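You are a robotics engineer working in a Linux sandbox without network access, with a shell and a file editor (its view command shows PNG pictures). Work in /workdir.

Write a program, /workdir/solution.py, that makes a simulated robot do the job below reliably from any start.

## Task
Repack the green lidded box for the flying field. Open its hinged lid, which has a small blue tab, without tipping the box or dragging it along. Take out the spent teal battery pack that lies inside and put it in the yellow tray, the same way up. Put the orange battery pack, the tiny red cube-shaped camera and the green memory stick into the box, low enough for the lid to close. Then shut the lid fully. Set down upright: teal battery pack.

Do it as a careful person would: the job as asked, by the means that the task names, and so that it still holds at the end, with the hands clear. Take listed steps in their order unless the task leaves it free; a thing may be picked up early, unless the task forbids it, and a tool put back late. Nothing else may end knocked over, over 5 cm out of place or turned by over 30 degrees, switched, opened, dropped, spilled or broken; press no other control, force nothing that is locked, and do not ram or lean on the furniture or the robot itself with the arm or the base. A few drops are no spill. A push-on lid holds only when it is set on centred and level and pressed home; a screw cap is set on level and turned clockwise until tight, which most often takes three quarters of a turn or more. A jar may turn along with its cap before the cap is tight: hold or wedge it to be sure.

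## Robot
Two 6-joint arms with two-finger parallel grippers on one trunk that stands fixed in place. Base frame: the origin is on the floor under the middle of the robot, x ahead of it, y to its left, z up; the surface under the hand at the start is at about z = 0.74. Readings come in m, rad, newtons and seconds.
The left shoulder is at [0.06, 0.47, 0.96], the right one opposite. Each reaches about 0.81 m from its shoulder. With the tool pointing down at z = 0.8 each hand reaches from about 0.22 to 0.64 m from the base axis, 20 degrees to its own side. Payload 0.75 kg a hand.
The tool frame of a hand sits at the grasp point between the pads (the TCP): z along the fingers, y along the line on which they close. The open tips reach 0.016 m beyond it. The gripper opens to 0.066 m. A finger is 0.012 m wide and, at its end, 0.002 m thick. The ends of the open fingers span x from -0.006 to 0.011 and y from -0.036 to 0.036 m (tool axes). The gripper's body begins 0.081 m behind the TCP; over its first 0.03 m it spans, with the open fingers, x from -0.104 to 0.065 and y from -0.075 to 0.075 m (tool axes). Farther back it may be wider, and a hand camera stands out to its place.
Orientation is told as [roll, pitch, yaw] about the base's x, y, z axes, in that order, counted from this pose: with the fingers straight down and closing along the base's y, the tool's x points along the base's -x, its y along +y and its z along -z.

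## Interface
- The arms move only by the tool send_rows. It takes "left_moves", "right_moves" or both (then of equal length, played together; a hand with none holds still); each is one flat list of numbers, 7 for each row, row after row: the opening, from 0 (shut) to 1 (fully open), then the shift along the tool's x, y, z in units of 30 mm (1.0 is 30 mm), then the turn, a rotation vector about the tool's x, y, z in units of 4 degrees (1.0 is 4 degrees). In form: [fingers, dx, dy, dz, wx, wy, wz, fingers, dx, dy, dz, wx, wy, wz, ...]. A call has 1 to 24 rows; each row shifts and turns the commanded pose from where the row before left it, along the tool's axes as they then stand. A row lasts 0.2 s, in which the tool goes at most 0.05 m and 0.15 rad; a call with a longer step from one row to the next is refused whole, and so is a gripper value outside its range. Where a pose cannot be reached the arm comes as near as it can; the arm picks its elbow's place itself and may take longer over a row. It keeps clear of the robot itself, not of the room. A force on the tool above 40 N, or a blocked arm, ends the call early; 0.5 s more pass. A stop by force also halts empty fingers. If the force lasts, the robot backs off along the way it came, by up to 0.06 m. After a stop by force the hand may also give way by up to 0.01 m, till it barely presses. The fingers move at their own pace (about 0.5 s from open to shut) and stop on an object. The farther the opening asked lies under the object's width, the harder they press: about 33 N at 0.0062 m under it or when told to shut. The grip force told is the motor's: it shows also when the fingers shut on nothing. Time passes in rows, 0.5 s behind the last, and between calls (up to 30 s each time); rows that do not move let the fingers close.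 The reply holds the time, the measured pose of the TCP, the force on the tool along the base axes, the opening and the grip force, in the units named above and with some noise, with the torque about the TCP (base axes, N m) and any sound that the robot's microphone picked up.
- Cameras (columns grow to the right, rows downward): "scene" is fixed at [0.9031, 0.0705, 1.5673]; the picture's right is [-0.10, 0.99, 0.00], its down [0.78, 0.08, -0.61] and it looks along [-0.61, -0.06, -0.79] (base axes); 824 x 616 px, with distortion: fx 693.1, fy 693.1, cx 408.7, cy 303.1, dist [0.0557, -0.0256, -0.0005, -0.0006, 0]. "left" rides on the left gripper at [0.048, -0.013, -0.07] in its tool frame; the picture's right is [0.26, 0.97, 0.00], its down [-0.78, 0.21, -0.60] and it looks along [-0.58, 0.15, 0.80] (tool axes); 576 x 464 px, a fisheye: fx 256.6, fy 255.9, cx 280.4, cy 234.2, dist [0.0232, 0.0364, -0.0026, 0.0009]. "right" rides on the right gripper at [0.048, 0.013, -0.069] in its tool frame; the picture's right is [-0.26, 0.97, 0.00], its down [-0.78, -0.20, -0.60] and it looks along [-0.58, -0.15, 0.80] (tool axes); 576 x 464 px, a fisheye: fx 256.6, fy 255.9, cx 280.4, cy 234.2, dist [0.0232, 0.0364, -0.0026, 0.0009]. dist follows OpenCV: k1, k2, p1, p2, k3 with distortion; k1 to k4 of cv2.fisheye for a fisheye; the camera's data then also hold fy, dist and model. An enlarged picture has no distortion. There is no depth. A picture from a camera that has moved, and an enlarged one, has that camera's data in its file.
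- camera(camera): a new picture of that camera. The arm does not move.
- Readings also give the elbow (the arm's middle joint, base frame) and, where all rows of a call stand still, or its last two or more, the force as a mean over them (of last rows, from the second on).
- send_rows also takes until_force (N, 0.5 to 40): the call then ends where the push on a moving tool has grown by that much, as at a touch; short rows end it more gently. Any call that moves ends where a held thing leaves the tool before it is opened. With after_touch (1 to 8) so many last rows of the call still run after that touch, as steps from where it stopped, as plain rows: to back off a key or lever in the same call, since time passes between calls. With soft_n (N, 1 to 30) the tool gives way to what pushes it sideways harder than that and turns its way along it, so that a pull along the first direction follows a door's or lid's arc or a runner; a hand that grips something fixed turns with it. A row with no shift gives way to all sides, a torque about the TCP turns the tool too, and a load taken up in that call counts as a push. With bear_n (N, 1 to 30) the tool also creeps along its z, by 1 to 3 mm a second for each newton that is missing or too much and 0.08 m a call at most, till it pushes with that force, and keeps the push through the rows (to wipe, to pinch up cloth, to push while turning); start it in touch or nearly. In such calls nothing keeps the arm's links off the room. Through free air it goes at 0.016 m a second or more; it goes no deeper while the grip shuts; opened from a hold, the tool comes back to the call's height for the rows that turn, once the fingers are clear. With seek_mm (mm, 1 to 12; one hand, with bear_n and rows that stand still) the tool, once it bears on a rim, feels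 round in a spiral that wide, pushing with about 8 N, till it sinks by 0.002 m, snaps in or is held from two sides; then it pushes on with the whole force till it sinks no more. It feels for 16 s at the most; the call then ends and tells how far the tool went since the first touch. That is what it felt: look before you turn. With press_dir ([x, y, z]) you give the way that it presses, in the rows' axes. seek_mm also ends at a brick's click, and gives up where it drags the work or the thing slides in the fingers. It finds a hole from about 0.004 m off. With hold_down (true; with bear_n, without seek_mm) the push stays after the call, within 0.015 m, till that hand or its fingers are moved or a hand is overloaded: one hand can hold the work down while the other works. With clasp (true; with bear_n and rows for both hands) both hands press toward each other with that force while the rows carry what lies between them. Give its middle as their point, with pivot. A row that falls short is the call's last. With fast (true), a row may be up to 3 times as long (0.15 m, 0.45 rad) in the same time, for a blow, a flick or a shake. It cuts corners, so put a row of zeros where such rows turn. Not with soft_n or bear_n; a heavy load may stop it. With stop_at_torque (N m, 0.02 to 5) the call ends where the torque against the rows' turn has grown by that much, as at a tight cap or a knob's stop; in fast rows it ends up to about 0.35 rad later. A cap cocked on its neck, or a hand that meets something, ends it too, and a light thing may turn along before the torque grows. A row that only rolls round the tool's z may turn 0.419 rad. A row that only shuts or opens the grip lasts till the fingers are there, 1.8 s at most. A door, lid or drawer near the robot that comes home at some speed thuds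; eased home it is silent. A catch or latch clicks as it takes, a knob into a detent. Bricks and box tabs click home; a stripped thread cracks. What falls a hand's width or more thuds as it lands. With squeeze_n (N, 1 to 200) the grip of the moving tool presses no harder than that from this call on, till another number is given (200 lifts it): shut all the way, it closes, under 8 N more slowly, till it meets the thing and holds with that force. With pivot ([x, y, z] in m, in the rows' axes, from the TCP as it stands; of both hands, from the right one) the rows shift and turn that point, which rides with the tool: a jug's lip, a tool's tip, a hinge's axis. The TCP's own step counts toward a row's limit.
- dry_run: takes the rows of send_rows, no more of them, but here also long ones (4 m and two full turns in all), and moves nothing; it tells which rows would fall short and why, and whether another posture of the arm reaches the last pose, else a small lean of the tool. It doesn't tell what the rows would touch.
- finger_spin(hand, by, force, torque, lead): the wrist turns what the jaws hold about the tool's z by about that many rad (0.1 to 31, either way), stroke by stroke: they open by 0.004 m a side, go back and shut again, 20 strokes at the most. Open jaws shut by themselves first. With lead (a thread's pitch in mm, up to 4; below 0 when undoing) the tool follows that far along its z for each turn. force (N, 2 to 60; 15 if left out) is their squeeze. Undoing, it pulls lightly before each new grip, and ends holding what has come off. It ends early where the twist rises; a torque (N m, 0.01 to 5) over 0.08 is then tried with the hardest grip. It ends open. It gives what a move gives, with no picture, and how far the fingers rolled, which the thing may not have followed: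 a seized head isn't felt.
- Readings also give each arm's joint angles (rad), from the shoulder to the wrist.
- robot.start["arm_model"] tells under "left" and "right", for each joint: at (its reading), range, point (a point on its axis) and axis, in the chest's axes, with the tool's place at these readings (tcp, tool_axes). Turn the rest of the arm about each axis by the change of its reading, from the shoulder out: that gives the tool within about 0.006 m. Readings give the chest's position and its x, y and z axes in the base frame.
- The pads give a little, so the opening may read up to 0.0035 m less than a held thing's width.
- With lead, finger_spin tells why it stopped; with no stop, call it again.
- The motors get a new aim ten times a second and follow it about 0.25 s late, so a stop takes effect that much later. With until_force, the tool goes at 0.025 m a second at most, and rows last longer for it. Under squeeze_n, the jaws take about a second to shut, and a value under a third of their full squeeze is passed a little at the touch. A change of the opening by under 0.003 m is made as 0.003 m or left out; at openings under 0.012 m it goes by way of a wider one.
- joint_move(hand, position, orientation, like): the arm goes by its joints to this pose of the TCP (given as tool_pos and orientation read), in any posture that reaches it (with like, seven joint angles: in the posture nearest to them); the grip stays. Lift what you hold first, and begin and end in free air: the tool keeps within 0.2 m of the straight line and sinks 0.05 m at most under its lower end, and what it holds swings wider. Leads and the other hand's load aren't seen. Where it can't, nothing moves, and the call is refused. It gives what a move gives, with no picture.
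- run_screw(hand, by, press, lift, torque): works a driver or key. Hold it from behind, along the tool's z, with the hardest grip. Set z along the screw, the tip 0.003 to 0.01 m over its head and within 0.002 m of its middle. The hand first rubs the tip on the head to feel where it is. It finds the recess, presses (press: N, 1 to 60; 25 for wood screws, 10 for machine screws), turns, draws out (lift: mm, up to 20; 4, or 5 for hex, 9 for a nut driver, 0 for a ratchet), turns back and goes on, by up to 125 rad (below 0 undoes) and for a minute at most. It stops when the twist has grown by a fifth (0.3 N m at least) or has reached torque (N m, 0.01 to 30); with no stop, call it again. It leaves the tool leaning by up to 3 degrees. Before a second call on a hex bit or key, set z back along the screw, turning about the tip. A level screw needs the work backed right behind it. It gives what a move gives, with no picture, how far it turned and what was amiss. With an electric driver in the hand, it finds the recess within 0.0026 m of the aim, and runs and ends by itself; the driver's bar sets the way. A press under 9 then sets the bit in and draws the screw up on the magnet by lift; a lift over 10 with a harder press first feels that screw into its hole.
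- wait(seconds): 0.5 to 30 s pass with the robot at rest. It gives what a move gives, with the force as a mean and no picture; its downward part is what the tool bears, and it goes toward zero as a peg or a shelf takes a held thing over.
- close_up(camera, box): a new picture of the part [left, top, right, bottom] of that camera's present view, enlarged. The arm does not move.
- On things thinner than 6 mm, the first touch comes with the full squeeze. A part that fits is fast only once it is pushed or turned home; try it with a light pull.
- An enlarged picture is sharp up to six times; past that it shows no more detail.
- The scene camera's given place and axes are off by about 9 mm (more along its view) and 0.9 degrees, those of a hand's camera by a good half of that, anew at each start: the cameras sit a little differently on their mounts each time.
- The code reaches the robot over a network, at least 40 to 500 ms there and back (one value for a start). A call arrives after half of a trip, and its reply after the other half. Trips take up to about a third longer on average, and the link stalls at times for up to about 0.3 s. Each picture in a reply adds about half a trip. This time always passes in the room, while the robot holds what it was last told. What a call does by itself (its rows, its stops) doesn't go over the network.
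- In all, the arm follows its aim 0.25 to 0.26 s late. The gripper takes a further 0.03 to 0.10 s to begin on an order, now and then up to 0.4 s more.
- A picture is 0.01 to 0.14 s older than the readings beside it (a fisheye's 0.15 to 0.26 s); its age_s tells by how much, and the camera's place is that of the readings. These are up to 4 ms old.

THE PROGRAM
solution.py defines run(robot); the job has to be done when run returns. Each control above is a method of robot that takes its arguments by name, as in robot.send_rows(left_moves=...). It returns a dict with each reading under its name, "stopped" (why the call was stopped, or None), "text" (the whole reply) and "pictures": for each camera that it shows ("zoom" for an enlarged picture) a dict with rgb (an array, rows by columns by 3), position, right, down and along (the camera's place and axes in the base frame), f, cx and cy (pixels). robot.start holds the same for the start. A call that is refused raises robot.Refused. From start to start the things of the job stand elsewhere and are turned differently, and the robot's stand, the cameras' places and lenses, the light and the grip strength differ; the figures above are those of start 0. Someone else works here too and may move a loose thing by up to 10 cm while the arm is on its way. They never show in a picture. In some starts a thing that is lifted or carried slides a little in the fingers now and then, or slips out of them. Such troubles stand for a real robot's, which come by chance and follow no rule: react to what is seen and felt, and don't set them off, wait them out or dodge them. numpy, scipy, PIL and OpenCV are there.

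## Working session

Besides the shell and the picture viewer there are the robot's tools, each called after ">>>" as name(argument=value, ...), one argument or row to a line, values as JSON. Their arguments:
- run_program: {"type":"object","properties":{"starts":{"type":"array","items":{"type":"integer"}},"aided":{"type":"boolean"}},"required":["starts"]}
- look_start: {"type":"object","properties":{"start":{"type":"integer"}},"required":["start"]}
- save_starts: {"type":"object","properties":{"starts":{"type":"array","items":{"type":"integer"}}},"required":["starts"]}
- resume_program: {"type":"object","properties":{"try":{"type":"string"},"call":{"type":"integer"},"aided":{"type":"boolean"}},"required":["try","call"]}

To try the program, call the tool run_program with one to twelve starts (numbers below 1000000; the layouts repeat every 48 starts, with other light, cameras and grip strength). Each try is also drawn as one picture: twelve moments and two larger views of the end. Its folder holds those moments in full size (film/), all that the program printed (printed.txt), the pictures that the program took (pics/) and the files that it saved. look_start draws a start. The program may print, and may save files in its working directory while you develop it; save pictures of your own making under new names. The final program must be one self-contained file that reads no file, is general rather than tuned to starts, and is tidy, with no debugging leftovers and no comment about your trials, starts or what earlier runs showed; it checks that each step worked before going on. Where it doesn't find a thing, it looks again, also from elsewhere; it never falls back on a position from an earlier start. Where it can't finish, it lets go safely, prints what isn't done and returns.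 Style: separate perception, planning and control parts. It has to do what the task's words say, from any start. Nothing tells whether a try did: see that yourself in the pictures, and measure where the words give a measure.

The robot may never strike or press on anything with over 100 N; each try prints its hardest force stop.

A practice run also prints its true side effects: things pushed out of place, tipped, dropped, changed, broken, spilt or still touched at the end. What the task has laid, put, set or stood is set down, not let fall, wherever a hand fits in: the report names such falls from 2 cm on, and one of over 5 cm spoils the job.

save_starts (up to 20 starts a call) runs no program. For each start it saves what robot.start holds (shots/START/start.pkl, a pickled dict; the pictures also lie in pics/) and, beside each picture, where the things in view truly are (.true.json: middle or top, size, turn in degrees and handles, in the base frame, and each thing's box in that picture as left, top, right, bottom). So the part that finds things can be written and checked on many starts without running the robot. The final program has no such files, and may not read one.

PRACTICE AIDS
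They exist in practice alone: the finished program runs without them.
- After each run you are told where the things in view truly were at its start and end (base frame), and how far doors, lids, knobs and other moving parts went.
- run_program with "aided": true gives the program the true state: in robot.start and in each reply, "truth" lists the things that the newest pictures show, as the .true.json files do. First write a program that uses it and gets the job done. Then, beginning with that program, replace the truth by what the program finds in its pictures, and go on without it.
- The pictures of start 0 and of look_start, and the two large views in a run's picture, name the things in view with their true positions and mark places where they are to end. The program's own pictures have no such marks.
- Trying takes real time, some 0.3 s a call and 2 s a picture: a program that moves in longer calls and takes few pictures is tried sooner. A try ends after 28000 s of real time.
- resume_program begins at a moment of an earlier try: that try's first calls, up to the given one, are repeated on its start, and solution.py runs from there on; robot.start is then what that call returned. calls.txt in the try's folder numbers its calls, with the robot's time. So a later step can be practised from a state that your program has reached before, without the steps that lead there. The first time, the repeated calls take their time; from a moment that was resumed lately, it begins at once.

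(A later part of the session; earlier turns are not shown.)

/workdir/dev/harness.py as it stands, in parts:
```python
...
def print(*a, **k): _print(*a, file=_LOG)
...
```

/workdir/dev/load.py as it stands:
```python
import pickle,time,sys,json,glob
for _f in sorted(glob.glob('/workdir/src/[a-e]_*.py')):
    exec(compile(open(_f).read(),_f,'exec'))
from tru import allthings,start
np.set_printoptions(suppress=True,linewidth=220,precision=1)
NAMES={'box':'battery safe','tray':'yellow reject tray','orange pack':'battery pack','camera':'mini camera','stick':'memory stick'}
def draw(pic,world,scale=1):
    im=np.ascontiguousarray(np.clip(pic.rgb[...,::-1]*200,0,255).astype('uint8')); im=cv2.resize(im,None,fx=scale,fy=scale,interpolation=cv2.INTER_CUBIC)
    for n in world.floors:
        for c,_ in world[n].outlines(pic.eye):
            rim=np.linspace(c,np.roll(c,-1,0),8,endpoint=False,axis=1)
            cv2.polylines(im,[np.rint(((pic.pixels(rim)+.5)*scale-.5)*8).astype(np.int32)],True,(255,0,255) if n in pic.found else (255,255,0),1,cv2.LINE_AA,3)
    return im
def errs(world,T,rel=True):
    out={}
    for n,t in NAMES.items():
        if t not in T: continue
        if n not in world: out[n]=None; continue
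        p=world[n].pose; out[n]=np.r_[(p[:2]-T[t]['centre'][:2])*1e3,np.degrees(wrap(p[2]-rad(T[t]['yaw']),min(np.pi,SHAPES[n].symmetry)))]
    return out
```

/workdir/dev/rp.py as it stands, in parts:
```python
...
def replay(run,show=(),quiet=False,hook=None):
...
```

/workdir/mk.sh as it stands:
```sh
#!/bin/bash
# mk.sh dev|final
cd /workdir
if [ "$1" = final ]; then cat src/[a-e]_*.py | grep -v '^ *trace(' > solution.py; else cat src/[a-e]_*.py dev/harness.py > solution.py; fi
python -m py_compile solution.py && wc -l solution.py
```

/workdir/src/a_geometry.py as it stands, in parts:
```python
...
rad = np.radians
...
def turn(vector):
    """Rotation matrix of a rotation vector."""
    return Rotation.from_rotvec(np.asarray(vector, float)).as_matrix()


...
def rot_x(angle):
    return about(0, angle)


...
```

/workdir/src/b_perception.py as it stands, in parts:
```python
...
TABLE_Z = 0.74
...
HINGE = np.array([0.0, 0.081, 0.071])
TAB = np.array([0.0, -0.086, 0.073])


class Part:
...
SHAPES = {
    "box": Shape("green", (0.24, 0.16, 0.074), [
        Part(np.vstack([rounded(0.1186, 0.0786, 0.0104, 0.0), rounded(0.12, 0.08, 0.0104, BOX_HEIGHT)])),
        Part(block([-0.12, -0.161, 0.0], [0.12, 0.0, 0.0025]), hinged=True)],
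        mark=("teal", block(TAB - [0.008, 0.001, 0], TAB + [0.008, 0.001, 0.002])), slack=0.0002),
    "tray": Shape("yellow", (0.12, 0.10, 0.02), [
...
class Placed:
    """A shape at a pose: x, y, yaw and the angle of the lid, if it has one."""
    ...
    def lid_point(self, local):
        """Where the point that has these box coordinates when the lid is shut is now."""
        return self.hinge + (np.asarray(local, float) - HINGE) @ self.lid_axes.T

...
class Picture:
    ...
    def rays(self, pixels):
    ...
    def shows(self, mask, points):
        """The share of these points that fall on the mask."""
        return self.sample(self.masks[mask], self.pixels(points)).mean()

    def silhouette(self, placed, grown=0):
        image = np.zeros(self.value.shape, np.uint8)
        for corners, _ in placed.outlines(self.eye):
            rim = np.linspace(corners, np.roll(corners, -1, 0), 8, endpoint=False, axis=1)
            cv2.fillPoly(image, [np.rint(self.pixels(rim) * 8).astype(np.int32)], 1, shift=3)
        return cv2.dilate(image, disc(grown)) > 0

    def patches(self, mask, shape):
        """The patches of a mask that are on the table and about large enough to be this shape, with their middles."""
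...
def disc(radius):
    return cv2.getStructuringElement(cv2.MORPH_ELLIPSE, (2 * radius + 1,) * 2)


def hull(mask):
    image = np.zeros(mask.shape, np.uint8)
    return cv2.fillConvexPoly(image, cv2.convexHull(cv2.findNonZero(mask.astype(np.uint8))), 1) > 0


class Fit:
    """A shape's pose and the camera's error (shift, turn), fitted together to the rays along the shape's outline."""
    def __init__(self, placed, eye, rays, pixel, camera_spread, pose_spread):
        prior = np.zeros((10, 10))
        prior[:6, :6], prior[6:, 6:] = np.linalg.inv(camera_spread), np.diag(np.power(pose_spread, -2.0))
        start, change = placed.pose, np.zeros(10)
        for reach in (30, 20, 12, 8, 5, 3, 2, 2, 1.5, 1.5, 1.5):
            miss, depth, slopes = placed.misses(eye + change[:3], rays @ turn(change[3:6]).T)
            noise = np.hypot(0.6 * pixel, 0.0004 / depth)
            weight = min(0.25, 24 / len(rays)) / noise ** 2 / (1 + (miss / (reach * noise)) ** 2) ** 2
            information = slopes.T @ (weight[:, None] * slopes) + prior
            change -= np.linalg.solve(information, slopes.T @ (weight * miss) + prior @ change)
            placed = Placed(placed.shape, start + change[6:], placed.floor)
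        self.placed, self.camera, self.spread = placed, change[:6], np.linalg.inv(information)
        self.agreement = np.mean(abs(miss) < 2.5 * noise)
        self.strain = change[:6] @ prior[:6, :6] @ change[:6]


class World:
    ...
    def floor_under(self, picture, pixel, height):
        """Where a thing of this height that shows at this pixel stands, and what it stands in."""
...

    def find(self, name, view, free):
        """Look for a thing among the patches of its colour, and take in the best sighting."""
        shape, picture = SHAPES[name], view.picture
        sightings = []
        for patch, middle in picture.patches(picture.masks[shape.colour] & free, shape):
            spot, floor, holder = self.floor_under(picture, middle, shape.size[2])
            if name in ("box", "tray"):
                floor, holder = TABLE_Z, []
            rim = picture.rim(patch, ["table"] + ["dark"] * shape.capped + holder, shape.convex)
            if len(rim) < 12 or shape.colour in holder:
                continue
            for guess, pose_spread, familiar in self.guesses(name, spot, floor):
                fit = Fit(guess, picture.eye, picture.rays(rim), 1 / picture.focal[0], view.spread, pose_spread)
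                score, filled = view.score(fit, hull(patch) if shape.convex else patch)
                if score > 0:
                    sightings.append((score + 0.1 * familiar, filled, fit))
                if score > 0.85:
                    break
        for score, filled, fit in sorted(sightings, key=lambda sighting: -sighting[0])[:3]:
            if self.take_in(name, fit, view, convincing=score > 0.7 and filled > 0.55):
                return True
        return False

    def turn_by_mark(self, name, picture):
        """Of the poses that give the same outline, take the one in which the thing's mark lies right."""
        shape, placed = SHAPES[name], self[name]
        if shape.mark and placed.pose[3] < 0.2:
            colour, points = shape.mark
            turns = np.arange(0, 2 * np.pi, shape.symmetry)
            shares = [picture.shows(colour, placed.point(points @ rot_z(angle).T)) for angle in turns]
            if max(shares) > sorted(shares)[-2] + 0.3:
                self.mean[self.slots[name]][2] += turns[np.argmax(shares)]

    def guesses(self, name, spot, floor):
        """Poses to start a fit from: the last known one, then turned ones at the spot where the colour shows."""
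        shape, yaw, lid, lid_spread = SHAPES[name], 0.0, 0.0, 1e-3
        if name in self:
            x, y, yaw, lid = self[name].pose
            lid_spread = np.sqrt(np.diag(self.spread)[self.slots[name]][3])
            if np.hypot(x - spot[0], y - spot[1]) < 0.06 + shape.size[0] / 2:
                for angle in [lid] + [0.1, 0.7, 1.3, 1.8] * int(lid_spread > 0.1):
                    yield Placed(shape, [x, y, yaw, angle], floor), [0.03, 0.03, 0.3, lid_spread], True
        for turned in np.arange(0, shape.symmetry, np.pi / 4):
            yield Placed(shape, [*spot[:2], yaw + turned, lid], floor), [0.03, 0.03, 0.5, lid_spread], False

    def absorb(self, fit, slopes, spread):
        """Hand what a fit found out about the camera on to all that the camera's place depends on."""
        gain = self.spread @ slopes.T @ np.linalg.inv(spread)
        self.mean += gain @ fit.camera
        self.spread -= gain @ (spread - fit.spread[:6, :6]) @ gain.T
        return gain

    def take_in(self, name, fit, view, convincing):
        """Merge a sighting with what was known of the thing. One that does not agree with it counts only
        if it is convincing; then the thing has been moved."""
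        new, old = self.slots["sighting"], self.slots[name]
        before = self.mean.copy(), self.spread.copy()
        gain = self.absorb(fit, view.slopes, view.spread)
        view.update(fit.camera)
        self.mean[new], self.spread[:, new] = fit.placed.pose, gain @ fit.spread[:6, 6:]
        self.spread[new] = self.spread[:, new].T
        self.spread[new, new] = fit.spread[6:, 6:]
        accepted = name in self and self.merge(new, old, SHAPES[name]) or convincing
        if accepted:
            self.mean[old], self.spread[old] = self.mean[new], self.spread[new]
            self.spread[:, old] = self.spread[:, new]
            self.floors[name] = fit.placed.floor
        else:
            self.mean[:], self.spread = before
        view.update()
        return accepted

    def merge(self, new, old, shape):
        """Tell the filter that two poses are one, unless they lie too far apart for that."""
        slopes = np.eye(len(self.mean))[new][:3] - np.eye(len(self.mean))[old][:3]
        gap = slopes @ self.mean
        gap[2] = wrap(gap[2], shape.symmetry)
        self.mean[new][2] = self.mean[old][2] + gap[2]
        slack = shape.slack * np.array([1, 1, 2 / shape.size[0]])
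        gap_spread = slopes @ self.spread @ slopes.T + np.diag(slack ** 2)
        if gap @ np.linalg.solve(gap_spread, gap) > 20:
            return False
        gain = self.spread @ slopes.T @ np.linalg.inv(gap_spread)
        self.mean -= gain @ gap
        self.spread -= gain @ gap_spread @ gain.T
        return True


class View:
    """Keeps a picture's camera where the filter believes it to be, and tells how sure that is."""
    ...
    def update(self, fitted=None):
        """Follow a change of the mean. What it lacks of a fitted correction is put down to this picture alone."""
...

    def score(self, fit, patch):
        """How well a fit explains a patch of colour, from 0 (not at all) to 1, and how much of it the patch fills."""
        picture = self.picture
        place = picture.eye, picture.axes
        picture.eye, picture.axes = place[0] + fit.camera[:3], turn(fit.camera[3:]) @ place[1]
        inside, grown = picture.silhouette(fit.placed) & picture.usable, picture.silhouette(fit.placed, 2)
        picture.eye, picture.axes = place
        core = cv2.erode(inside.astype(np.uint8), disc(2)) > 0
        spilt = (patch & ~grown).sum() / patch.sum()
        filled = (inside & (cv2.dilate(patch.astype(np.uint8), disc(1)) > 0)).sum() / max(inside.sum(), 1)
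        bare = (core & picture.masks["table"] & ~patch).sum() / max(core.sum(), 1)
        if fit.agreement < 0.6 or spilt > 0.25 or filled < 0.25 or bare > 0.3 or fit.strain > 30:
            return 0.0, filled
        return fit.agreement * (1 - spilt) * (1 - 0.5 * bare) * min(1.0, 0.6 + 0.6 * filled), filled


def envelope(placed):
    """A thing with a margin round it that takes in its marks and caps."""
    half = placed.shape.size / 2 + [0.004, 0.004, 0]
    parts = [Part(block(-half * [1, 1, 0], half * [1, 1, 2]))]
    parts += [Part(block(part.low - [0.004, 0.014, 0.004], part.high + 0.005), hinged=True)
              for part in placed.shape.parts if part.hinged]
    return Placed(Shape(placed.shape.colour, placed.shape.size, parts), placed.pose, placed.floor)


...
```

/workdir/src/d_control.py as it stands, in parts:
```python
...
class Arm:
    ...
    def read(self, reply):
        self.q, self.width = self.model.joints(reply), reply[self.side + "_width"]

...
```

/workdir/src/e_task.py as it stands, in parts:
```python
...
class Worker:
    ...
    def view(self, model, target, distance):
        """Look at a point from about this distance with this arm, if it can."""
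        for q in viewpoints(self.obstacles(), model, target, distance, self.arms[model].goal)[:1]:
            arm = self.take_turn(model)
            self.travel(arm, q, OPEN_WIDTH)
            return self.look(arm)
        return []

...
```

```bash
cd /workdir && grep -v -E "catch" runs/030_start13/log.txt | cut -c1-200 | head -100; ls runs/030_start13; cat runs/030_start13/printed.txt | head
```

```text
[0] see scene  box(4,-2,0)lid0.0/-0.0 tra(7,-1,-0) ora(10,-3,2) cam(6,-4,-1)
[0] see left  box(4,-9,1)lid0.0/-0.0 tra(10,-8,1) ora(6,-13,-0) sti(0,-9,1) cam(3,-13,-0)
[0] see right  box(0,-7,0)lid0.0/-0.0 tra(2,-6,0) ora(1,-9,-1) sti(-5,-7,0) cam(-1,-10,-1)
[6] see left  box(-5,-7,1)lid0.0/-0.0 tra(-2,-6,1) sti(-9,-9,1) cam(-6,-13,0)
[9] see left  box(-7,-2,1)lid0.0/-0.0 sti(-10,-1,1) cam(-8,-5,1)
[14] see right  box(-6,-2,1)lid0.0/-0.0 tra(-3,-4,1) sti(-12,-4,-0) cam(-9,-6,1)
[17] see right  box(-6,-2,1)lid0.0/-0.0 tra(-1,-2,1) ora(-5,-5,1) sti(-12,-3,1)
[20] see right  box(-8,-2,1)lid0.0/-0.0 tra(-4,-3,1) ora(-8,-5,2)
[25] see right  box(-8,-2,1)lid0.0/-0.0 tra(-3,-3,0)
[32] see left  box(-7,-3,1)lid0.0/-0.0 ora(-7,-5,2) sti(-13,-4,2) cam(-10,-6,0)
[36] see left  sti(-14,-3,2)
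[54] see right  box(-9,-1,0)lid0.0/-0.0 tra(-3,-3,0) ora(-8,-6,1)
[57] see right  box(-7,-2,0)lid0.2/-0.0 tra(-4,-4,0) ora(-8,-6,1)
[60] see right  box(-7,-2,0)lid0.3/-0.0 tra(-4,-4,0) ora(-8,-5,1)
[66] see right  box(-7,-2,0)lid0.3/-0.0 tra(-4,-4,0) ora(3,-7,-6)
[70] see left  box(-7,-3,1)lid0.3/-0.0 ora(-6,-2,1) sti(-13,-2,2) cam(-10,-6,0)
[76] see left  sti(-13,-2,2)
[104] see right  box(-5,-3,2)lid3.8/2.6 tra(-4,-4,0) ora(-7,-6,-0)
[107] see right  box(-6,-2,1)lid2.9/2.6 tra(-3,-4,0) ora(-7,-5,1)
[107] stroke right 2.6 58 | box [ 0. -3.  0.] y-1 t0 lid 2.6
[111] led [-0.1 -1.4  0.1] | box [1. 1. 0.] y0 t0 lid 58.1
[113] see scene  box(-7,-2,1)lid60.0/58.2 tra(-4,-3,0) ora(-8,-5,1)
[115] stroke right 1.2 105 | box [1. 0. 0.] y0 t0 lid 58.2
[122] led [ 0.1  0.1 -0.3] | box [1. 0. 0.] y0 t0 lid 104.5
[124] see scene  box(-7,-2,1)lid105.0/104.6 tra(-3,-3,0) tea(-5,-3,1)
[124] pick teal pack right [180. -20.   0.   0.   0.   0.] 0.3 0.5 False | box [1. 0. 0.] y0 t0 lid 104.6
[129] see right  box(-6,-2,1)lid105.0/104.6 tra(-2,-3,1) ora(19,7,-81) tea(-6,-2,1) sti(-15,-2,1)
[136] see right  box(-6,-2,1)lid105.0/104.6 tra(-1,-3,1) ora(19,5,-84) tea(-6,-2,1)
[137] down [0.3 0.1 2.6] | box [1. 0. 0.] y0 t0 lid 104.6
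[138] shut 34.7 [2.1 1.  2.9] | box [1. 0. 0.] y0 t0 lid 104.6
[139] placing 0.2 0.742 | box [1. 0. 0.] y0 t0 lid 104.6
[143] see right  box(-6,-1,1)lid105.0/104.6 tra(-2,-2,1)
[143] placing 0.1 0.742 | box [1. 0. 0.] y0 t0 lid 104.6
[147] touch [ 0.1 -1.   4.6] 34.7 | box [1. 0. 0.] y0 t0 lid 104.6
[152] see right  box(-6,-0,1)lid105.0/104.6 tra(-3,-3,1) tea(-3,-3,1) sti(-14,-1,1)
[152] pick orange pack right [  0. -30.   0.  12.   0.   0.] 1.7 5.9 False | box [1. 0. 0.] y0 t0 lid 104.6
[156] see right  box(-6,-1,1)lid105.0/104.6 tra(-3,-2,0) ora(-7,-4,-1) tea(-3,-4,1) sti(-12,0,1)
[163] see right  ora(-7,-4,1) cam(-10,-3,0)
[164] down [ 0.5  1.  -0.6] | box [1. 0. 0.] y0 t0 lid 104.6
[165] shut 37.3 [ 1.   2.5 -0.7] | box [1. 0. 0.] y0 t0 lid 104.6
[166] placing 4.3 0.744 | box [1. 0. 0.] y0 t0 lid 104.6
[170] see right  box(-7,-1,1)lid105.0/104.6
[170] placing 4.3 0.744 | box [1. 0. 0.] y0 t0 lid 104.6
[175] touch [ 3.  -1.1  7.4] 36.7 | box [1. 0. 0.] y0 t0 lid 104.6
[180] see right  box(-6,-1,1)lid105.0/104.6 ora(-5,0,1)
[180] pick camera right [180  20  16   0   0   0] 2.1 5.4 False | box [1. 0. 0.] y0 t0 lid 104.6
[183] see right  box(-7,-1,1)lid105.0/104.6 cam(-7,-2,1)
[190] see right  cam(-7,-2,1)
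[191] down [ 0.6 -2.9  1.6] | box [1. 0. 0.] y0 t0 lid 104.6
[192] shut 18.4 [ 2.  -2.1 -1. ] | box [1. 0. 0.] y0 t0 lid 104.6
[193] placing 3.2 0.744 | box [1. 0. 0.] y0 t0 lid 104.6
[197] see right  box(-6,-1,1)lid104.9/104.6 ora(-6,-0,1)
[197] placing 3.2 0.744 | box [1. 0. 0.] y0 t0 lid 104.6
[202] touch [-0.5  2.7  4.5] 18.0 | box [1. 0. 0.] y0 t0 lid 104.6
[207] see right  box(-6,-1,1)lid105.0/104.6 ora(-6,-2,1) cam(-7,-3,-0)
[207] pick stick right [  0. -10.   0.   0.   0.   0.] 0.2 0.4 False | box [1. 0. 0.] y0 t0 lid 104.6
[211] see right  box(-5,-1,1)lid105.0/104.6 sti(-12,-1,1)
[216] see right  sti(-12,-1,1)
[217] down [3.4 1.7 3.6] | box [1. 0. 0.] y0 t0 lid 104.6
[218] shut 16.0 [3.7 2.2 3.3] | box [1. 0. 0.] y0 t0 lid 104.6
[219] placing 0.2 0.744 | box [1. 0. 0.] y0 t0 lid 104.6
[223] see right  box(-5,-1,1)lid105.0/104.6 tra(-4,-2,0) tea(-1,-4,0)
[223] placing 0.2 0.744 | box [1. 0. 0.] y0 t0 lid 104.6
[228] touch [ 1.2 -0.4  2.5] 16.0 | box [1. 0. 0.] y0 t0 lid 104.6
[229] touch [ 1.6 -0.5  4.8] 16.0 | box [1. 0. 0.] y0 t0 lid 104.6
[234] see right  box(-5,-1,1)lid105.0/104.6 tra(-4,-1,0) tea(-1,-5,0)
[236] stroke left 0.5 58 | box [1. 0. 0.] y0 t0 lid 104.6
[243] led [-0.3  0.6  1.6] | box [1. 0. 0.] y0 t0 lid 60.4
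[245] see scene  box(-7,-1,1)lid60.2/60.3 tra(-2,-1,0) tea(-7,-5,1)
[245] stroke left 2.5 0 | box [1. 0. 0.] y0 t0 lid 60.3
[252] led [-2.1 -0.7 -0.1] | box [1. 0. 0.] y0 t0 lid 2.6
[253] press 5 [-52.7 -67.1  74.2] | F [ 2.  1. -0.] [ 12. -15.   7.] box [1. 1. 0.] y0 t0 lid 2.0
[254] press 10 [-52.7 -66.9  73.4] | F [2. 1. 0.] [ 7. -8.  9.] box [1. 1. 0.] y0 t0 lid 1.7
[255] press 15 [-53.5 -66.   72.6] | F [ 2.  0. -0.] [ 2. -2. 12.] box [0. 1. 0.] y0 t0 lid 1.3
[256] !! None ['heard: click'] [2. 1. 1.] [ 2. -0. 15.] box [0. 2. 0.] y0 t0 lid -0.0
[256] press 20 [-54.  -65.4  68.8] | F [2. 1. 1.] [ 2. -0. 15.] box [0. 2. 0.] y0 t0 lid -0.0
[259] see scene  box(-6,-2,0)lid41.6/-0.0 tra(-2,-1,0) tea(-7,-5,1)
Trying again: no free way for the left arm
[259] SETBACK no free way for the left arm | box [-1.  2.  0.] y0 t0 lid -0.0
Trying again: no free way for the left arm
[259] SETBACK no free way for the left arm | box [-1.  2.  0.] y0 t0 lid -0.0
Trying again: no free way for the left arm
[259] SETBACK no free way for the left arm | box [-1.  2.  0.] y0 t0 lid -0.0
Trying again: no free way for the left arm
[259] SETBACK no free way for the left arm | box [-1.  2.  0.] y0 t0 lid -0.0
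Trying again: no free way for the left arm
[259] SETBACK no free way for the left arm | box [-1.  2.  0.] y0 t0 lid -0.0
Trying again: no free way for the left arm
[259] SETBACK no free way for the left arm | box [-1.  2.  0.] y0 t0 lid -0.0
NOT shut
calls 259 real 705 sim 535.5 box [-1.  2.  0.] y0 t0 lid -0.0
calls.txt
events.pkl
film
film.png
log.txt
pics
printed.txt
solution.py
```

```bash
cd /workdir && for r in 029_start0 029_start13 030_start13 030_start2; do stat -c '%y %n' runs/$r/solution.py runs/$r/log.txt runs/$r/film.png runs/$r/pics/000_scene.png; tail -1 runs/$r/log.txt; done; sed -n 1,30p runs/030_start13/calls.txt | cut -c1-120; nproc
```

```text
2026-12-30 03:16:48.778290474 +0000 runs/029_start0/solution.py
1970-01-01 00:00:00.000000000 +0000 runs/029_start0/film.png
1970-01-01 00:00:00.000000000 +0000 runs/029_start0/pics/000_scene.png
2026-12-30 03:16:49.979904163 +0000 runs/029_start13/solution.py
1970-01-01 00:00:00.000000000 +0000 runs/029_start13/film.png
1970-01-01 00:00:00.000000000 +0000 runs/029_start13/pics/000_scene.png
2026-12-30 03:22:05.523894398 +0000 runs/030_start13/solution.py
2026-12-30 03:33:51.585157995 +0000 runs/030_start13/log.txt
1970-01-01 00:00:00.000000000 +0000 runs/030_start13/film.png
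1970-01-01 00:00:00.000000000 +0000 runs/030_start13/pics/000_scene.png
calls 259 real 705 sim 535.5 box [-1.  2.  0.] y0 t0 lid -0.0
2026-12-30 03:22:04.910647439 +0000 runs/030_start2/solution.py
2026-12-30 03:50:13.609199415 +0000 runs/030_start2/log.txt
1970-01-01 00:00:00.000000000 +0000 runs/030_start2/film.png
1970-01-01 00:00:00.000000000 +0000 runs/030_start2/pics/000_scene.png
calls 563 real 1688 sim 1514.5 box [  2. -31.   0.] y2 t0 lid -0.0
1 1.8 s joint_move
2 2.9 s joint_move
3 7.4 s send_rows
4 10.8 s send_rows
5 11.9 s send_rows
6 12.3 s camera
7 15.3 s send_rows
8 16.4 s send_rows
9 16.8 s camera
10 22.9 s send_rows
11 24.6 s send_rows
12 29.2 s send_rows
13 30.4 s send_rows
14 30.8 s camera
15 33.5 s send_rows
16 34.6 s send_rows
17 35.0 s camera
18 41.2 s send_rows
19 42.3 s send_rows
20 42.7 s camera
21 46.4 s send_rows
22 47.6 s send_rows
23 48.8 s send_rows
24 49.9 s send_rows
25 50.3 s camera
26 52.5 s send_rows
27 53.6 s send_rows
28 54.7 s send_rows
29 60.4 s send_rows
30 62.0 s send_rows
2stat: cannot statx 'runs/029_start0/log.txt': No such file or directory
tail: cannot open 'runs/029_start0/log.txt' for reading: No such file or directory
stat: cannot statx 'runs/029_start13/log.txt': No such file or directory
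tail: cannot open 'runs/029_start13/log.txt' for reading: No such file or directory
```

```bash
cd /workdir && ls runs/030_start13/pics | grep png | tr '\n' ' '; cd dev && export OMP_NUM_THREADS=1 && timeout 500 python rp.py 030_start13 104 107 113 223 234 259 | tail -8
```

```text
000_left.png 000_right.png 000_scene.png 007_left.png 011_left.png 018_right.png 022_right.png 026_right.png 032_right.png 041_left.png 046_left.png 068_right.png 071_right.png 075_right.png 082_right.png 087_left.png 094_left.png 127_right.png 130_right.png 138_scene.png 151_scene.png 157_right.png 165_right.png 173_right.png 183_right.png 188_right.png 196_right.png 204_right.png 215_right.png 218_right.png 226_right.png 234_right.png 245_right.png 249_right.png 255_right.png 262_right.png 274_right.png 287_scene.png 302_scene.png 030_start13 104 right  box(-5,-3,2)lid3.8/2.6 tra(1,-0,0) ora(-3,-2,-0)
030_start13 107 right  box(-6,-2,1)lid2.9/2.6 tra(3,-2,0) ora(-1,-3,1)
030_start13 113 scene  box(-7,-2,1)lid60.0/58.2 tra(3,-1,0) ora(-1,-3,1)
030_start13 129 right  box(-6,-2,1)lid105.0/104.6 tra(4,-1,1) ora(26,9,-81) tea(-0,0,1) sti(-8,0,1)
030_start13 136 right  box(-6,-2,1)lid105.0/104.6 tra(5,-1,1) ora(26,7,-84) tea(0,0,1)
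030_start13 223 right  box(-5,-1,1)lid105.0/104.6 tra(2,-1,0) tea(5,-4,0)
030_start13 234 right  box(-5,-1,1)lid105.0/104.6 tra(2,-1,0) tea(5,-4,0)
030_start13 259 scene  box(-6,-2,0)lid41.6/-0.0 tra(4,1,0) tea(-0,-2,1)
```

View /workdir/v/a.png

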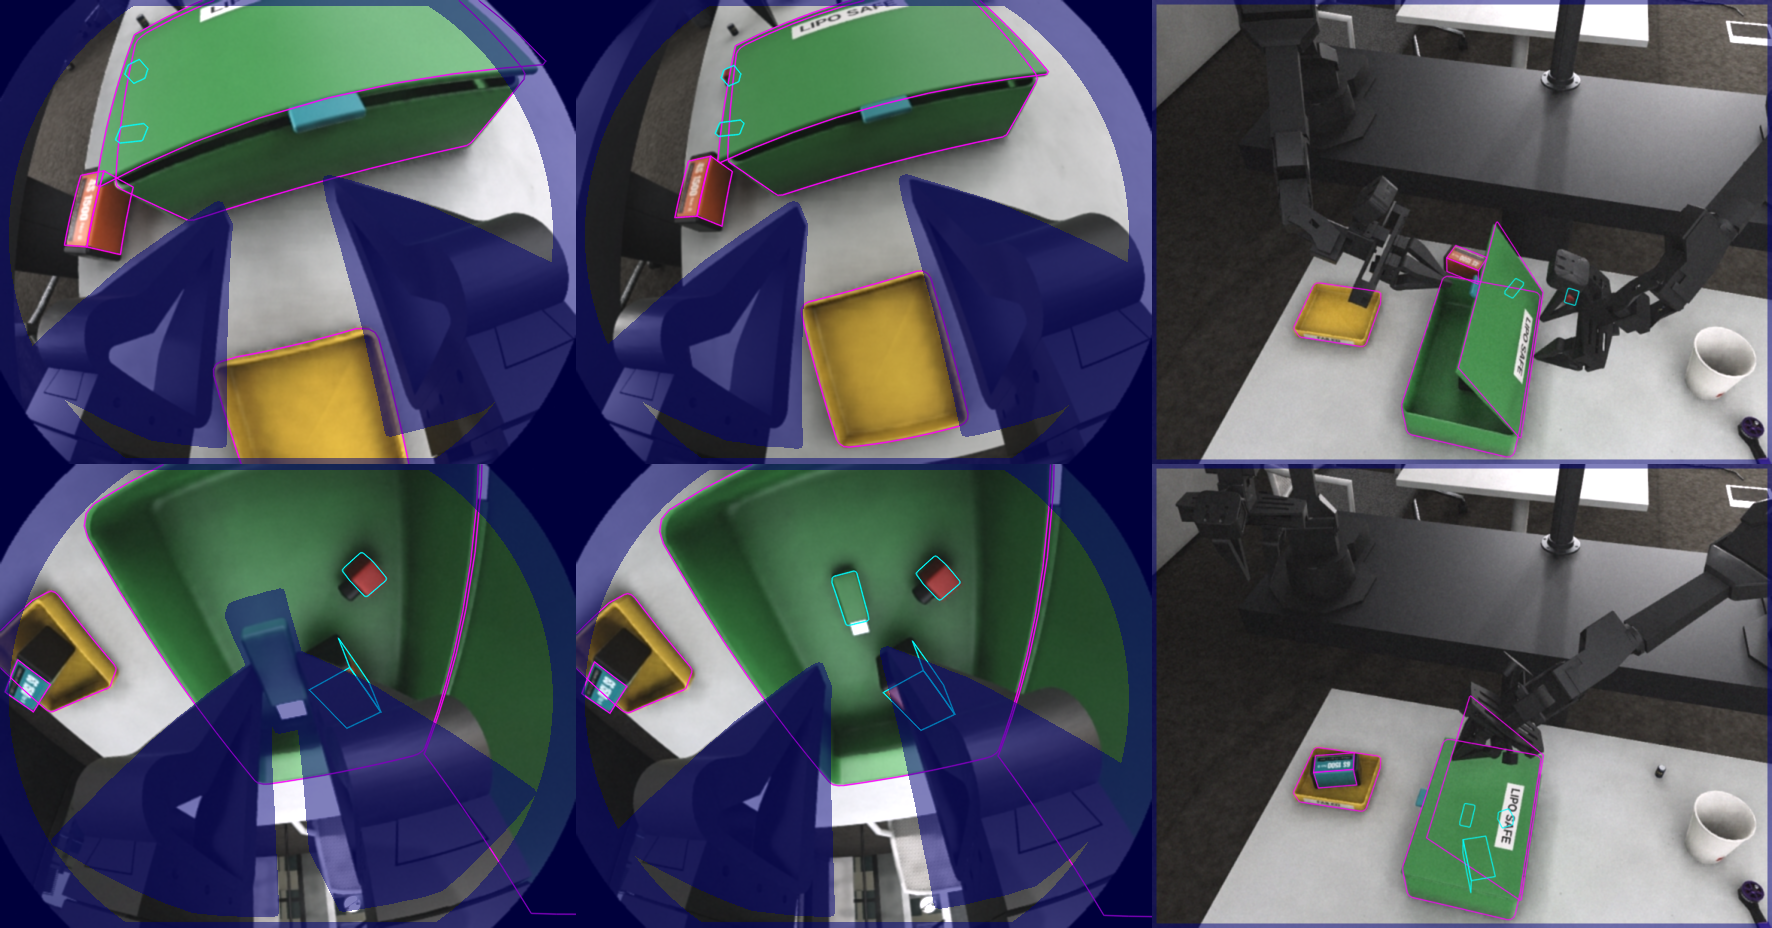

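```bash
cd /workdir && git add -A src dev mk.sh >/dev/null 2>&1; git -c user.name=r -c user.email=r@r commit -qm "pipeline" ; python - <<'EOF'
import re
p='src/b_perception.py'; s=open(p).read()
old=s[s.index("    def find(self, name, view, free):"):s.index("    def turn_by_mark")]
new='''    def find(self, name, view, free):
        """Look for a thing among the patches of its colour, and take in the best sighting."""
        shape, picture = SHAPES[name], view.picture
        sightings = []
        for patch, middle in picture.patches(picture.masks[shape.colour] & free, shape):
            spot, floor, holder = self.floor_under(picture, middle, shape.size[2])
            if name in ("box", "tray"):
                floor, holder = TABLE_Z, []
            rim = picture.rim(patch, ["table"] + ["dark"] * shape.capped + holder, shape.convex)
            if len(rim) < 12 or shape.colour in holder:
                continue
            for guess, pose_spread in self.guesses(name, spot, floor, picture):
                fit = Fit(guess, picture.eye, picture.rays(rim), 1 / picture.focal[0], view.spread, pose_spread)
                view.judge(fit, hull(patch) if shape.convex else patch)
                if fit.score > 0 and (fit.marked or pose_spread[3] < LID_KNOWN):
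                    sightings.append(fit)
                    if fit.score > 0.85:
                        break
        sightings.sort(key=lambda fit: -fit.score - 0.15 * (fit.marked and name == "box"))
        return (any(self.take_in(name, fit, view) for fit in sightings[:4] if fit.score > sightings[0].score - 0.35) or
                any(self.take_in(name, fit, view, anew=True) for fit in sightings if fit.score > 0.7 and fit.filled > 0.55))

'''
s=s.replace(old,new)
old=s[s.index("    def guesses(self"):s.index("    def absorb")]
new='''    def guesses(self, name, spot, floor, picture):
        """Poses to start a fit from: the last known one, then turned ones at the spot where the colour shows."""
        shape, yaw, lids = SHAPES[name], 0.0, [(0.0, 1e-3)]
        if name in self:
            x, y, yaw, lid = self[name].pose
            lids = [(lid, self.lid_spread(name))]
            if name == "box":
                lids += [(angle, 0.06) for angle in self.tab_angles(picture) if abs(angle - lid) > 0.1]
            if np.hypot(x - spot[0], y - spot[1]) < 0.06 + shape.size[0] / 2:
                for angle, spread in lids:
                    yield Placed(shape, [x, y, yaw, angle], floor), [0.03, 0.03, 0.3, spread]
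        for turned in np.arange(0, shape.symmetry, np.pi / 4):
            yield Placed(shape, [*spot[:2], yaw + turned, lids[0][0]], floor), [0.03, 0.03, 0.5, lids[0][1]]

    def lid_spread(self, name="box"):
        return np.sqrt(np.diag(self.spread)[self.slots[name]][3])

    def tab_angles(self, picture):
        """The angles of the lid at which the picture shows something like its tab."""
        box, angles = self["box"], rad(np.arange(0, 121))
        arc = box.hinge + rot_x(-angles) @ (TAB - HINGE) @ box.axes.T - picture.eye
        _, _, stats, middles = cv2.connectedComponentsWithStats((picture.masks["teal"] & picture.usable).astype(np.uint8))
        for area, middle in zip(stats[1:, cv2.CC_STAT_AREA], middles[1:]):
            misses = np.linalg.norm(np.cross(arc, picture.rays(middle)[0]), axis=1)
            size = area * (np.linalg.norm(arc[misses.argmin()]) / picture.focal[0]) ** 2
            if misses.min() < 0.018 and 3e-5 < size < 6e-4:
                yield angles[misses.argmin()]

'''
s=s.replace(old,new)
old=s[s.index("    def take_in(self"):s.index("    def merge")]
new='''    def take_in(self, name, fit, view, anew=False):
        """Merge a sighting with what was known of the thing, if they agree. With `anew` it counts in any case:
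        then the thing has been moved, or was not known."""
        new, old = self.slots["sighting"], self.slots[name]
        if not anew and name not in self:
            return False
        before = self.mean.copy(), self.spread.copy()
        gain = self.absorb(fit, view.slopes, view.spread)
        view.update(fit.camera)
        self.mean[new], self.spread[:, new] = fit.placed.pose, gain @ fit.spread[:6, 6:]
        self.spread[new] = self.spread[:, new].T
        self.spread[new, new] = fit.spread[6:, 6:]
        accepted = anew or self.merge(new, old, SHAPES[name])
        if accepted:
            self.mean[old], self.spread[old] = self.mean[new], self.spread[new]
            self.spread[:, old] = self.spread[:, new]
            self.floors[name] = fit.placed.floor
        else:
            self.mean[:], self.spread = before
        view.update()
        return accepted

'''
s=s.replace(old,new)
old=s[s.index("    def score(self, fit, patch)"):s.index("def envelope")]
new='''    def judge(self, fit, patch):
        """Tell of a fit how well it explains a patch of colour (score, 0 to 1), how much of it the patch fills,
        and whether the thing's mark shows where it should."""
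        picture, placed = copy.copy(self.picture), fit.placed
        picture.eye, picture.axes = picture.eye + fit.camera[:3], turn(fit.camera[3:]) @ picture.axes
        inside, grown = picture.silhouette(placed) & picture.usable, picture.silhouette(placed, 2)
        core = cv2.erode(inside.astype(np.uint8), disc(2)) > 0
        spilt = (patch & ~grown).sum() / patch.sum()
        bare = (core & picture.masks["table"] & ~patch).sum() / max(core.sum(), 1)
        fit.filled = (inside & (cv2.dilate(patch.astype(np.uint8), disc(1)) > 0)).sum() / max(inside.sum(), 1)
        fit.score = fit.agreement * (1 - spilt) * (1 - 0.5 * bare) * min(1.0, 0.6 + 0.6 * fit.filled)
        if fit.agreement < 0.6 or spilt > 0.25 or fit.filled < 0.25 or bare > 0.3 or fit.strain > 30:
            fit.score = 0.0
        if placed.shape.mark:
            colour, points = placed.shape.mark
            fit.marked = picture.shows(colour, placed.lid_point(points)) > 0.3


'''
s=s.replace(old,new)
s=s.replace('''        self.strain = change[:6] @ prior[:6, :6] @ change[:6]
''','''        self.strain = change[:6] @ prior[:6, :6] @ change[:6]
        self.score, self.filled, self.marked = 0.0, 0.0, False
''')
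s=s.replace('''TAB = np.array([0.0, -0.086, 0.073])
''','''TAB = np.array([0.0, -0.086, 0.073])
LID_KNOWN = rad(2)
''')
open(p,'w').write(s)
EOF
cd dev && export OMP_NUM_THREADS=1 && (Q=1 timeout 560 python rp.py 030_start13 | cut -c1-200 | head -20 & timeout 560 python rp.py 030_start2 | head -40 | cut -c1-200; wait)
```

```text
030_start13 66 right  box(-7,-2,0)lid0.3/-0.0 tra(4,-1,0) ora(7,-14,-7)
030_start13 104 right  box(-5,-3,2)lid3.8/2.6 tra(1,-0,0) ora(-3,-3,-0)
030_start13 129 right  box(-7,-2,1)lid105.0/104.6 tra(4,-1,1) ora(26,9,-81) tea(-0,0,1) sti(-8,0,1)
030_start13 136 right  box(-7,-2,1)lid105.0/104.6 tra(5,-1,1) ora(26,7,-84) tea(0,0,1)
030_start13 259 scene  box(-6,1,0)lid5.5/-0.0 tra(4,-2,0) tea(-0,-5,1)
030_start2 0 scene  box(9,-14,1)lid-0.0/-0.0 tra(6,-4,1) sti(-4,-1,2) cam(-1,-3,-4)
030_start2 0 left  box(7,-7,0)lid-0.0/-0.0 tra(1,-3,-0) ora(-0,-4,-2) sti(-5,1,0) cam(1,-2,-2)
030_start2 0 right  box(5,-7,0)lid-0.0/-0.0 tra(-0,-2,-0) ora(-0,-2,-0) sti(-6,1,0) cam(-0,-1,-2)
030_start2 6 left  box(2,-4,0)lid0.0/-0.0 ora(1,-1,0) sti(-5,0,0) cam(1,-2,-0)
030_start2 9 left  box(4,3,4)lid0.0/-0.0 cam(-2,-7,1)
030_start2 14 right  box(1,-1,-0)lid0.0/-0.0 ora(1,-2,0) sti(-5,-1,0) cam(1,-3,2)
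030_start2 17 right  box(1,-1,-0)lid0.0/-0.0 ora(-0,-3,0) sti(-7,-1,0)
030_start2 21 right  box(-0,-3,-0)lid0.0/-0.0 tra(0,-2,-0) ora(2,-2,-1) sti(-5,0,-0) cam(1,-1,2)
030_start2 26 right  box(-0,-3,-0)lid0.0/-0.0
030_start2 33 left  box(-1,-4,-0)lid0.0/-0.0 sti(-5,3,1)
030_start2 36 left  sti(-5,3,1)
030_start2 60 scene  tra(4,-34,-0) ora(4,-33,-1) sti(-5,-29,0)
030_start2 72 scene  tra(4,-34,-0) ora(4,-32,-1) sti(-3,-30,1) cam(2,-32,0)
030_start2 75 scene  tra(4,-33,-0) ora(4,-32,-1) sti(-3,-30,1) cam(2,-32,-1)
030_start2 78 right 
030_start2 83 left  ora(4,-31,-1)
030_start2 88 right  tra(2,-33,-0) sti(-3,-29,1)
030_start2 93 left  tra(3,-33,-0)
030_start2 98 right  tra(2,-32,-0) ora(3,-32,-1)
030_start2 103 left  tra(2,-32,-0) ora(3,-32,0)
030_start2 108 right 
030_start2 113 left  tra(2,-32,-0)
030_start2 118 right  ora(3,-32,-0) sti(-2,-30,0)
030_start2 122 left  ora(2,-31,-0) sti(-3,-30,-0)
030_start2 126 right 
030_start2 130 left  box(-0,-5,0)lid-0.1/-0.0
030_start2 133 left  box(-0,-5,0)lid-0.1/-0.0 sti(-6,5,-0) cam(-0,3,-1)
030_start2 138 right  box(1,-4,1)lid-0.1/-0.0 ora(-3,1,-1) sti(-7,3,0) cam(-1,1,1)
030_start2 143 left  box(1,-4,0)lid-0.1/-0.0
030_start2 145 scene  box(-1,-4,0)lid-0.1/-0.0 tra(0,0,-0) ora(1,1,-1) sti(-5,4,0) cam(0,2,-1)
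030_start2 148 right  box(0,-3,0)lid-0.1/-0.0
030_start2 153 left  box(-0,-3,0)lid0.0/-0.0 ora(2,0,-1) cam(436,-17,-13)
030_start2 158 right  box(-0,-3,0)lid-0.0/-0.0 tra(-1,-0,-0) sti(-5,3,-0)
030_start2 163 left  box(0,-3,0)lid0.0/-0.0 tra(-1,0,-0)
030_start2 168 right  box(0,-3,0)lid0.0/-0.0 tra(-2,0,-0) ora(-1,-1,-1)
030_start2 173 left  box(0,-3,0)lid0.0/-0.0 tra(-2,1,-0) ora(-2,0,0)
030_start2 178 right  box(1,-3,0)lid0.0/-0.0
030_start2 183 left  box(1,-3,0)lid0.1/-0.0 tra(-2,1,-0)
030_start2 188 right  box(1,-3,0)lid0.1/-0.0 ora(-1,0,-0) sti(-6,2,0)
030_start2 192 left  box(1,-3,0)lid0.1/-0.0 ora(-1,1,-0) sti(-6,3,-0)bash: git: command not found
```

```bash
cd /workdir/dev && export OMP_NUM_THREADS=1 && cat > dbg.py <<'EOF'
# dbg.py RUN name call... : print the fits of a thing
import rp,sys
from rp import *
name=sys.argv[2]; calls=[int(a) for a in sys.argv[3:]]; S={}
def hook(w,n,a,k,call): S['call']=call
oj=View.judge
def judge(self,fit,patch):
    oj(self,fit,patch)
    if S['call'] in calls and fit.placed.shape is SHAPES[name]:
        p=fit.placed.pose; print('   ',S['call'],p[:2]*1e3,np.degrees(p[2:]),'sd',np.sqrt(np.diag(fit.spread))[6:]*[1e3,1e3,57,57],'score %.2f fill %.2f agree %.2f strain %.1f'%(fit.score,fit.filled,fit.agreement,fit.strain),fit.marked,patch.sum())
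View.judge=judge
replay(sys.argv[1],calls,quiet=True,hook=hook)
EOF
timeout 500 python dbg.py 030_start13 "orange pack" 66 129 136 | cut -c1-200; cp ../v/a.png ../v/b.png; timeout 500 python dbg.py 030_start2 box 9 153 | cut -c1-200; python -c "
import cv2,numpy as np
a=cv2.imread('../v/a.png');b=cv2.imread('../v/b.png');W=max(a.shape[1],b.shape[1])
cv2.imwrite('../v/a.png',np.vstack([np.pad(r,((0,0),(0,W-r.shape[1]),(0,0))) for r in (b,a)]))"
```

```text
    66 [ 321.7 -112.4] [69.2  0. ] sd [2.9 2.7 2.8 0.1] score 0.84 fill 0.65 agree 0.86 strain 0.0 False 2500
    66 [ 318.7 -120.8] [68.  0.] sd [11.6 27.8  2.6  0.1] score 0.84 fill 0.74 agree 0.84 strain 0.0 False 2500
    66 [ 328.7 -127.9] [141.6   0. ] sd [2.9 2.7 2.4 0.1] score 0.53 fill 0.93 agree 0.62 strain 0.0 False 2500
    66 [ 330.5 -130.6] [156.2   0. ] sd [2.9 2.6 1.7 0.1] score 0.00 fill 1.00 agree 0.76 strain 0.0 False 2500
    66 [ 312.3 -134.8] [245.4   0. ] sd [2.8 2.9 2.5 0.1] score 0.79 fill 0.83 agree 0.87 strain 0.0 False 2500
030_start13 66 right  box(-7,-2,0)lid0.3/-0.0 tra(4,-1,0) ora(7,-14,-7)
030_start13 104 right  box(-5,-3,2)lid3.8/2.6 tra(1,-0,0) ora(-3,-3,-0)
    129 [ 320.9 -112.5] [82.  0.] sd [2.6 2.5 1.3 0.1] score 0.79 fill 0.79 agree 0.82 strain 0.0 False 1130
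    129 [325.5 -94.5] [72.8  0. ] sd [ 9.2 28.7  2.6  0.1] score 0.00 fill 0.48 agree 0.45 strain 0.0 False 1130
    129 [324.9 -94.1] [76.9  0. ] sd [ 7.2 29.2  3.   0.1] score 0.00 fill 0.47 agree 0.42 strain 0.0 False 1130
    129 [337.2 -99.1] [174.6   0. ] sd [2.5 2.5 1.3 0.1] score 0.90 fill 0.69 agree 0.92 strain 0.0 False 1130
030_start13 129 right  box(-7,-2,1)lid105.0/104.6 tra(4,-1,1) ora(26,9,-81) tea(-0,0,1) sti(-8,0,1)
    136 [322.6 -98.9] [171.9   0. ] sd [9.1 2.6 2.2 0.1] score 0.92 fill 0.53 agree 1.00 strain 0.0 False 955
030_start13 136 right  box(-7,-2,1)lid105.0/104.6 tra(5,-1,1) ora(26,7,-84) tea(0,0,1)
    9 [515.   12.8] [3.6 0. ] sd [3.8 4.2 0.7 0.1] score 0.83 fill 0.92 agree 0.83 strain 0.0 False 28774
    9 [514.2  13. ] [3.6 0. ] sd [3.8 4.2 0.7 0.1] score 0.83 fill 0.92 agree 0.83 strain 0.1 False 28774
    9 [463.3  14.2] [14.  0.] sd [29.1  8.3  1.7  0.1] score 0.00 fill 0.83 agree 0.26 strain 0.0 False 28774
    9 [471.9 -28.8] [89.8  0. ] sd [4.2 4.1 1.  0.1] score 0.65 fill 0.93 agree 0.68 strain 0.1 False 28774
    9 [494.7  -6.4] [162.8   0. ] sd [4.9 5.  2.9 0.1] score 0.00 fill 0.88 agree 0.20 strain 0.0 False 28774
030_start2 9 left  box(4,3,4)lid0.0/-0.0 cam(-2,-7,1)
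030_start2 60 scene  tra(4,-34,-0) ora(4,-33,-1) sti(-5,-29,0)
030_start2 72 scene  tra(4,-34,-0) ora(4,-32,-1) sti(-3,-30,1) cam(2,-32,0)
030_start2 75 scene  tra(4,-33,-0) ora(4,-32,-1) sti(-3,-30,1) cam(2,-32,-1)
030_start2 83 left  ora(4,-31,-1)
030_start2 88 right  tra(2,-33,-0) sti(-3,-29,1)
030_start2 93 left  tra(3,-33,-0)
030_start2 98 right  tra(2,-32,-0) ora(3,-32,-1)
030_start2 103 left  tra(2,-32,-0) ora(3,-32,0)
030_start2 113 left  tra(2,-32,-0)
030_start2 118 right  ora(3,-32,-0) sti(-2,-30,0)
030_start2 122 left  ora(2,-31,-0) sti(-3,-30,-0)
    153 [509.2 -22.3] [2.2 0. ] sd [2.5 2.5 0.4 0.2] score 0.89 fill 0.91 agree 0.93 strain 1.3 True 37468
030_start2 153 left  box(-0,-3,0)lid0.0/-0.0 ora(2,0,-1) cam(436,-17,-13)
```

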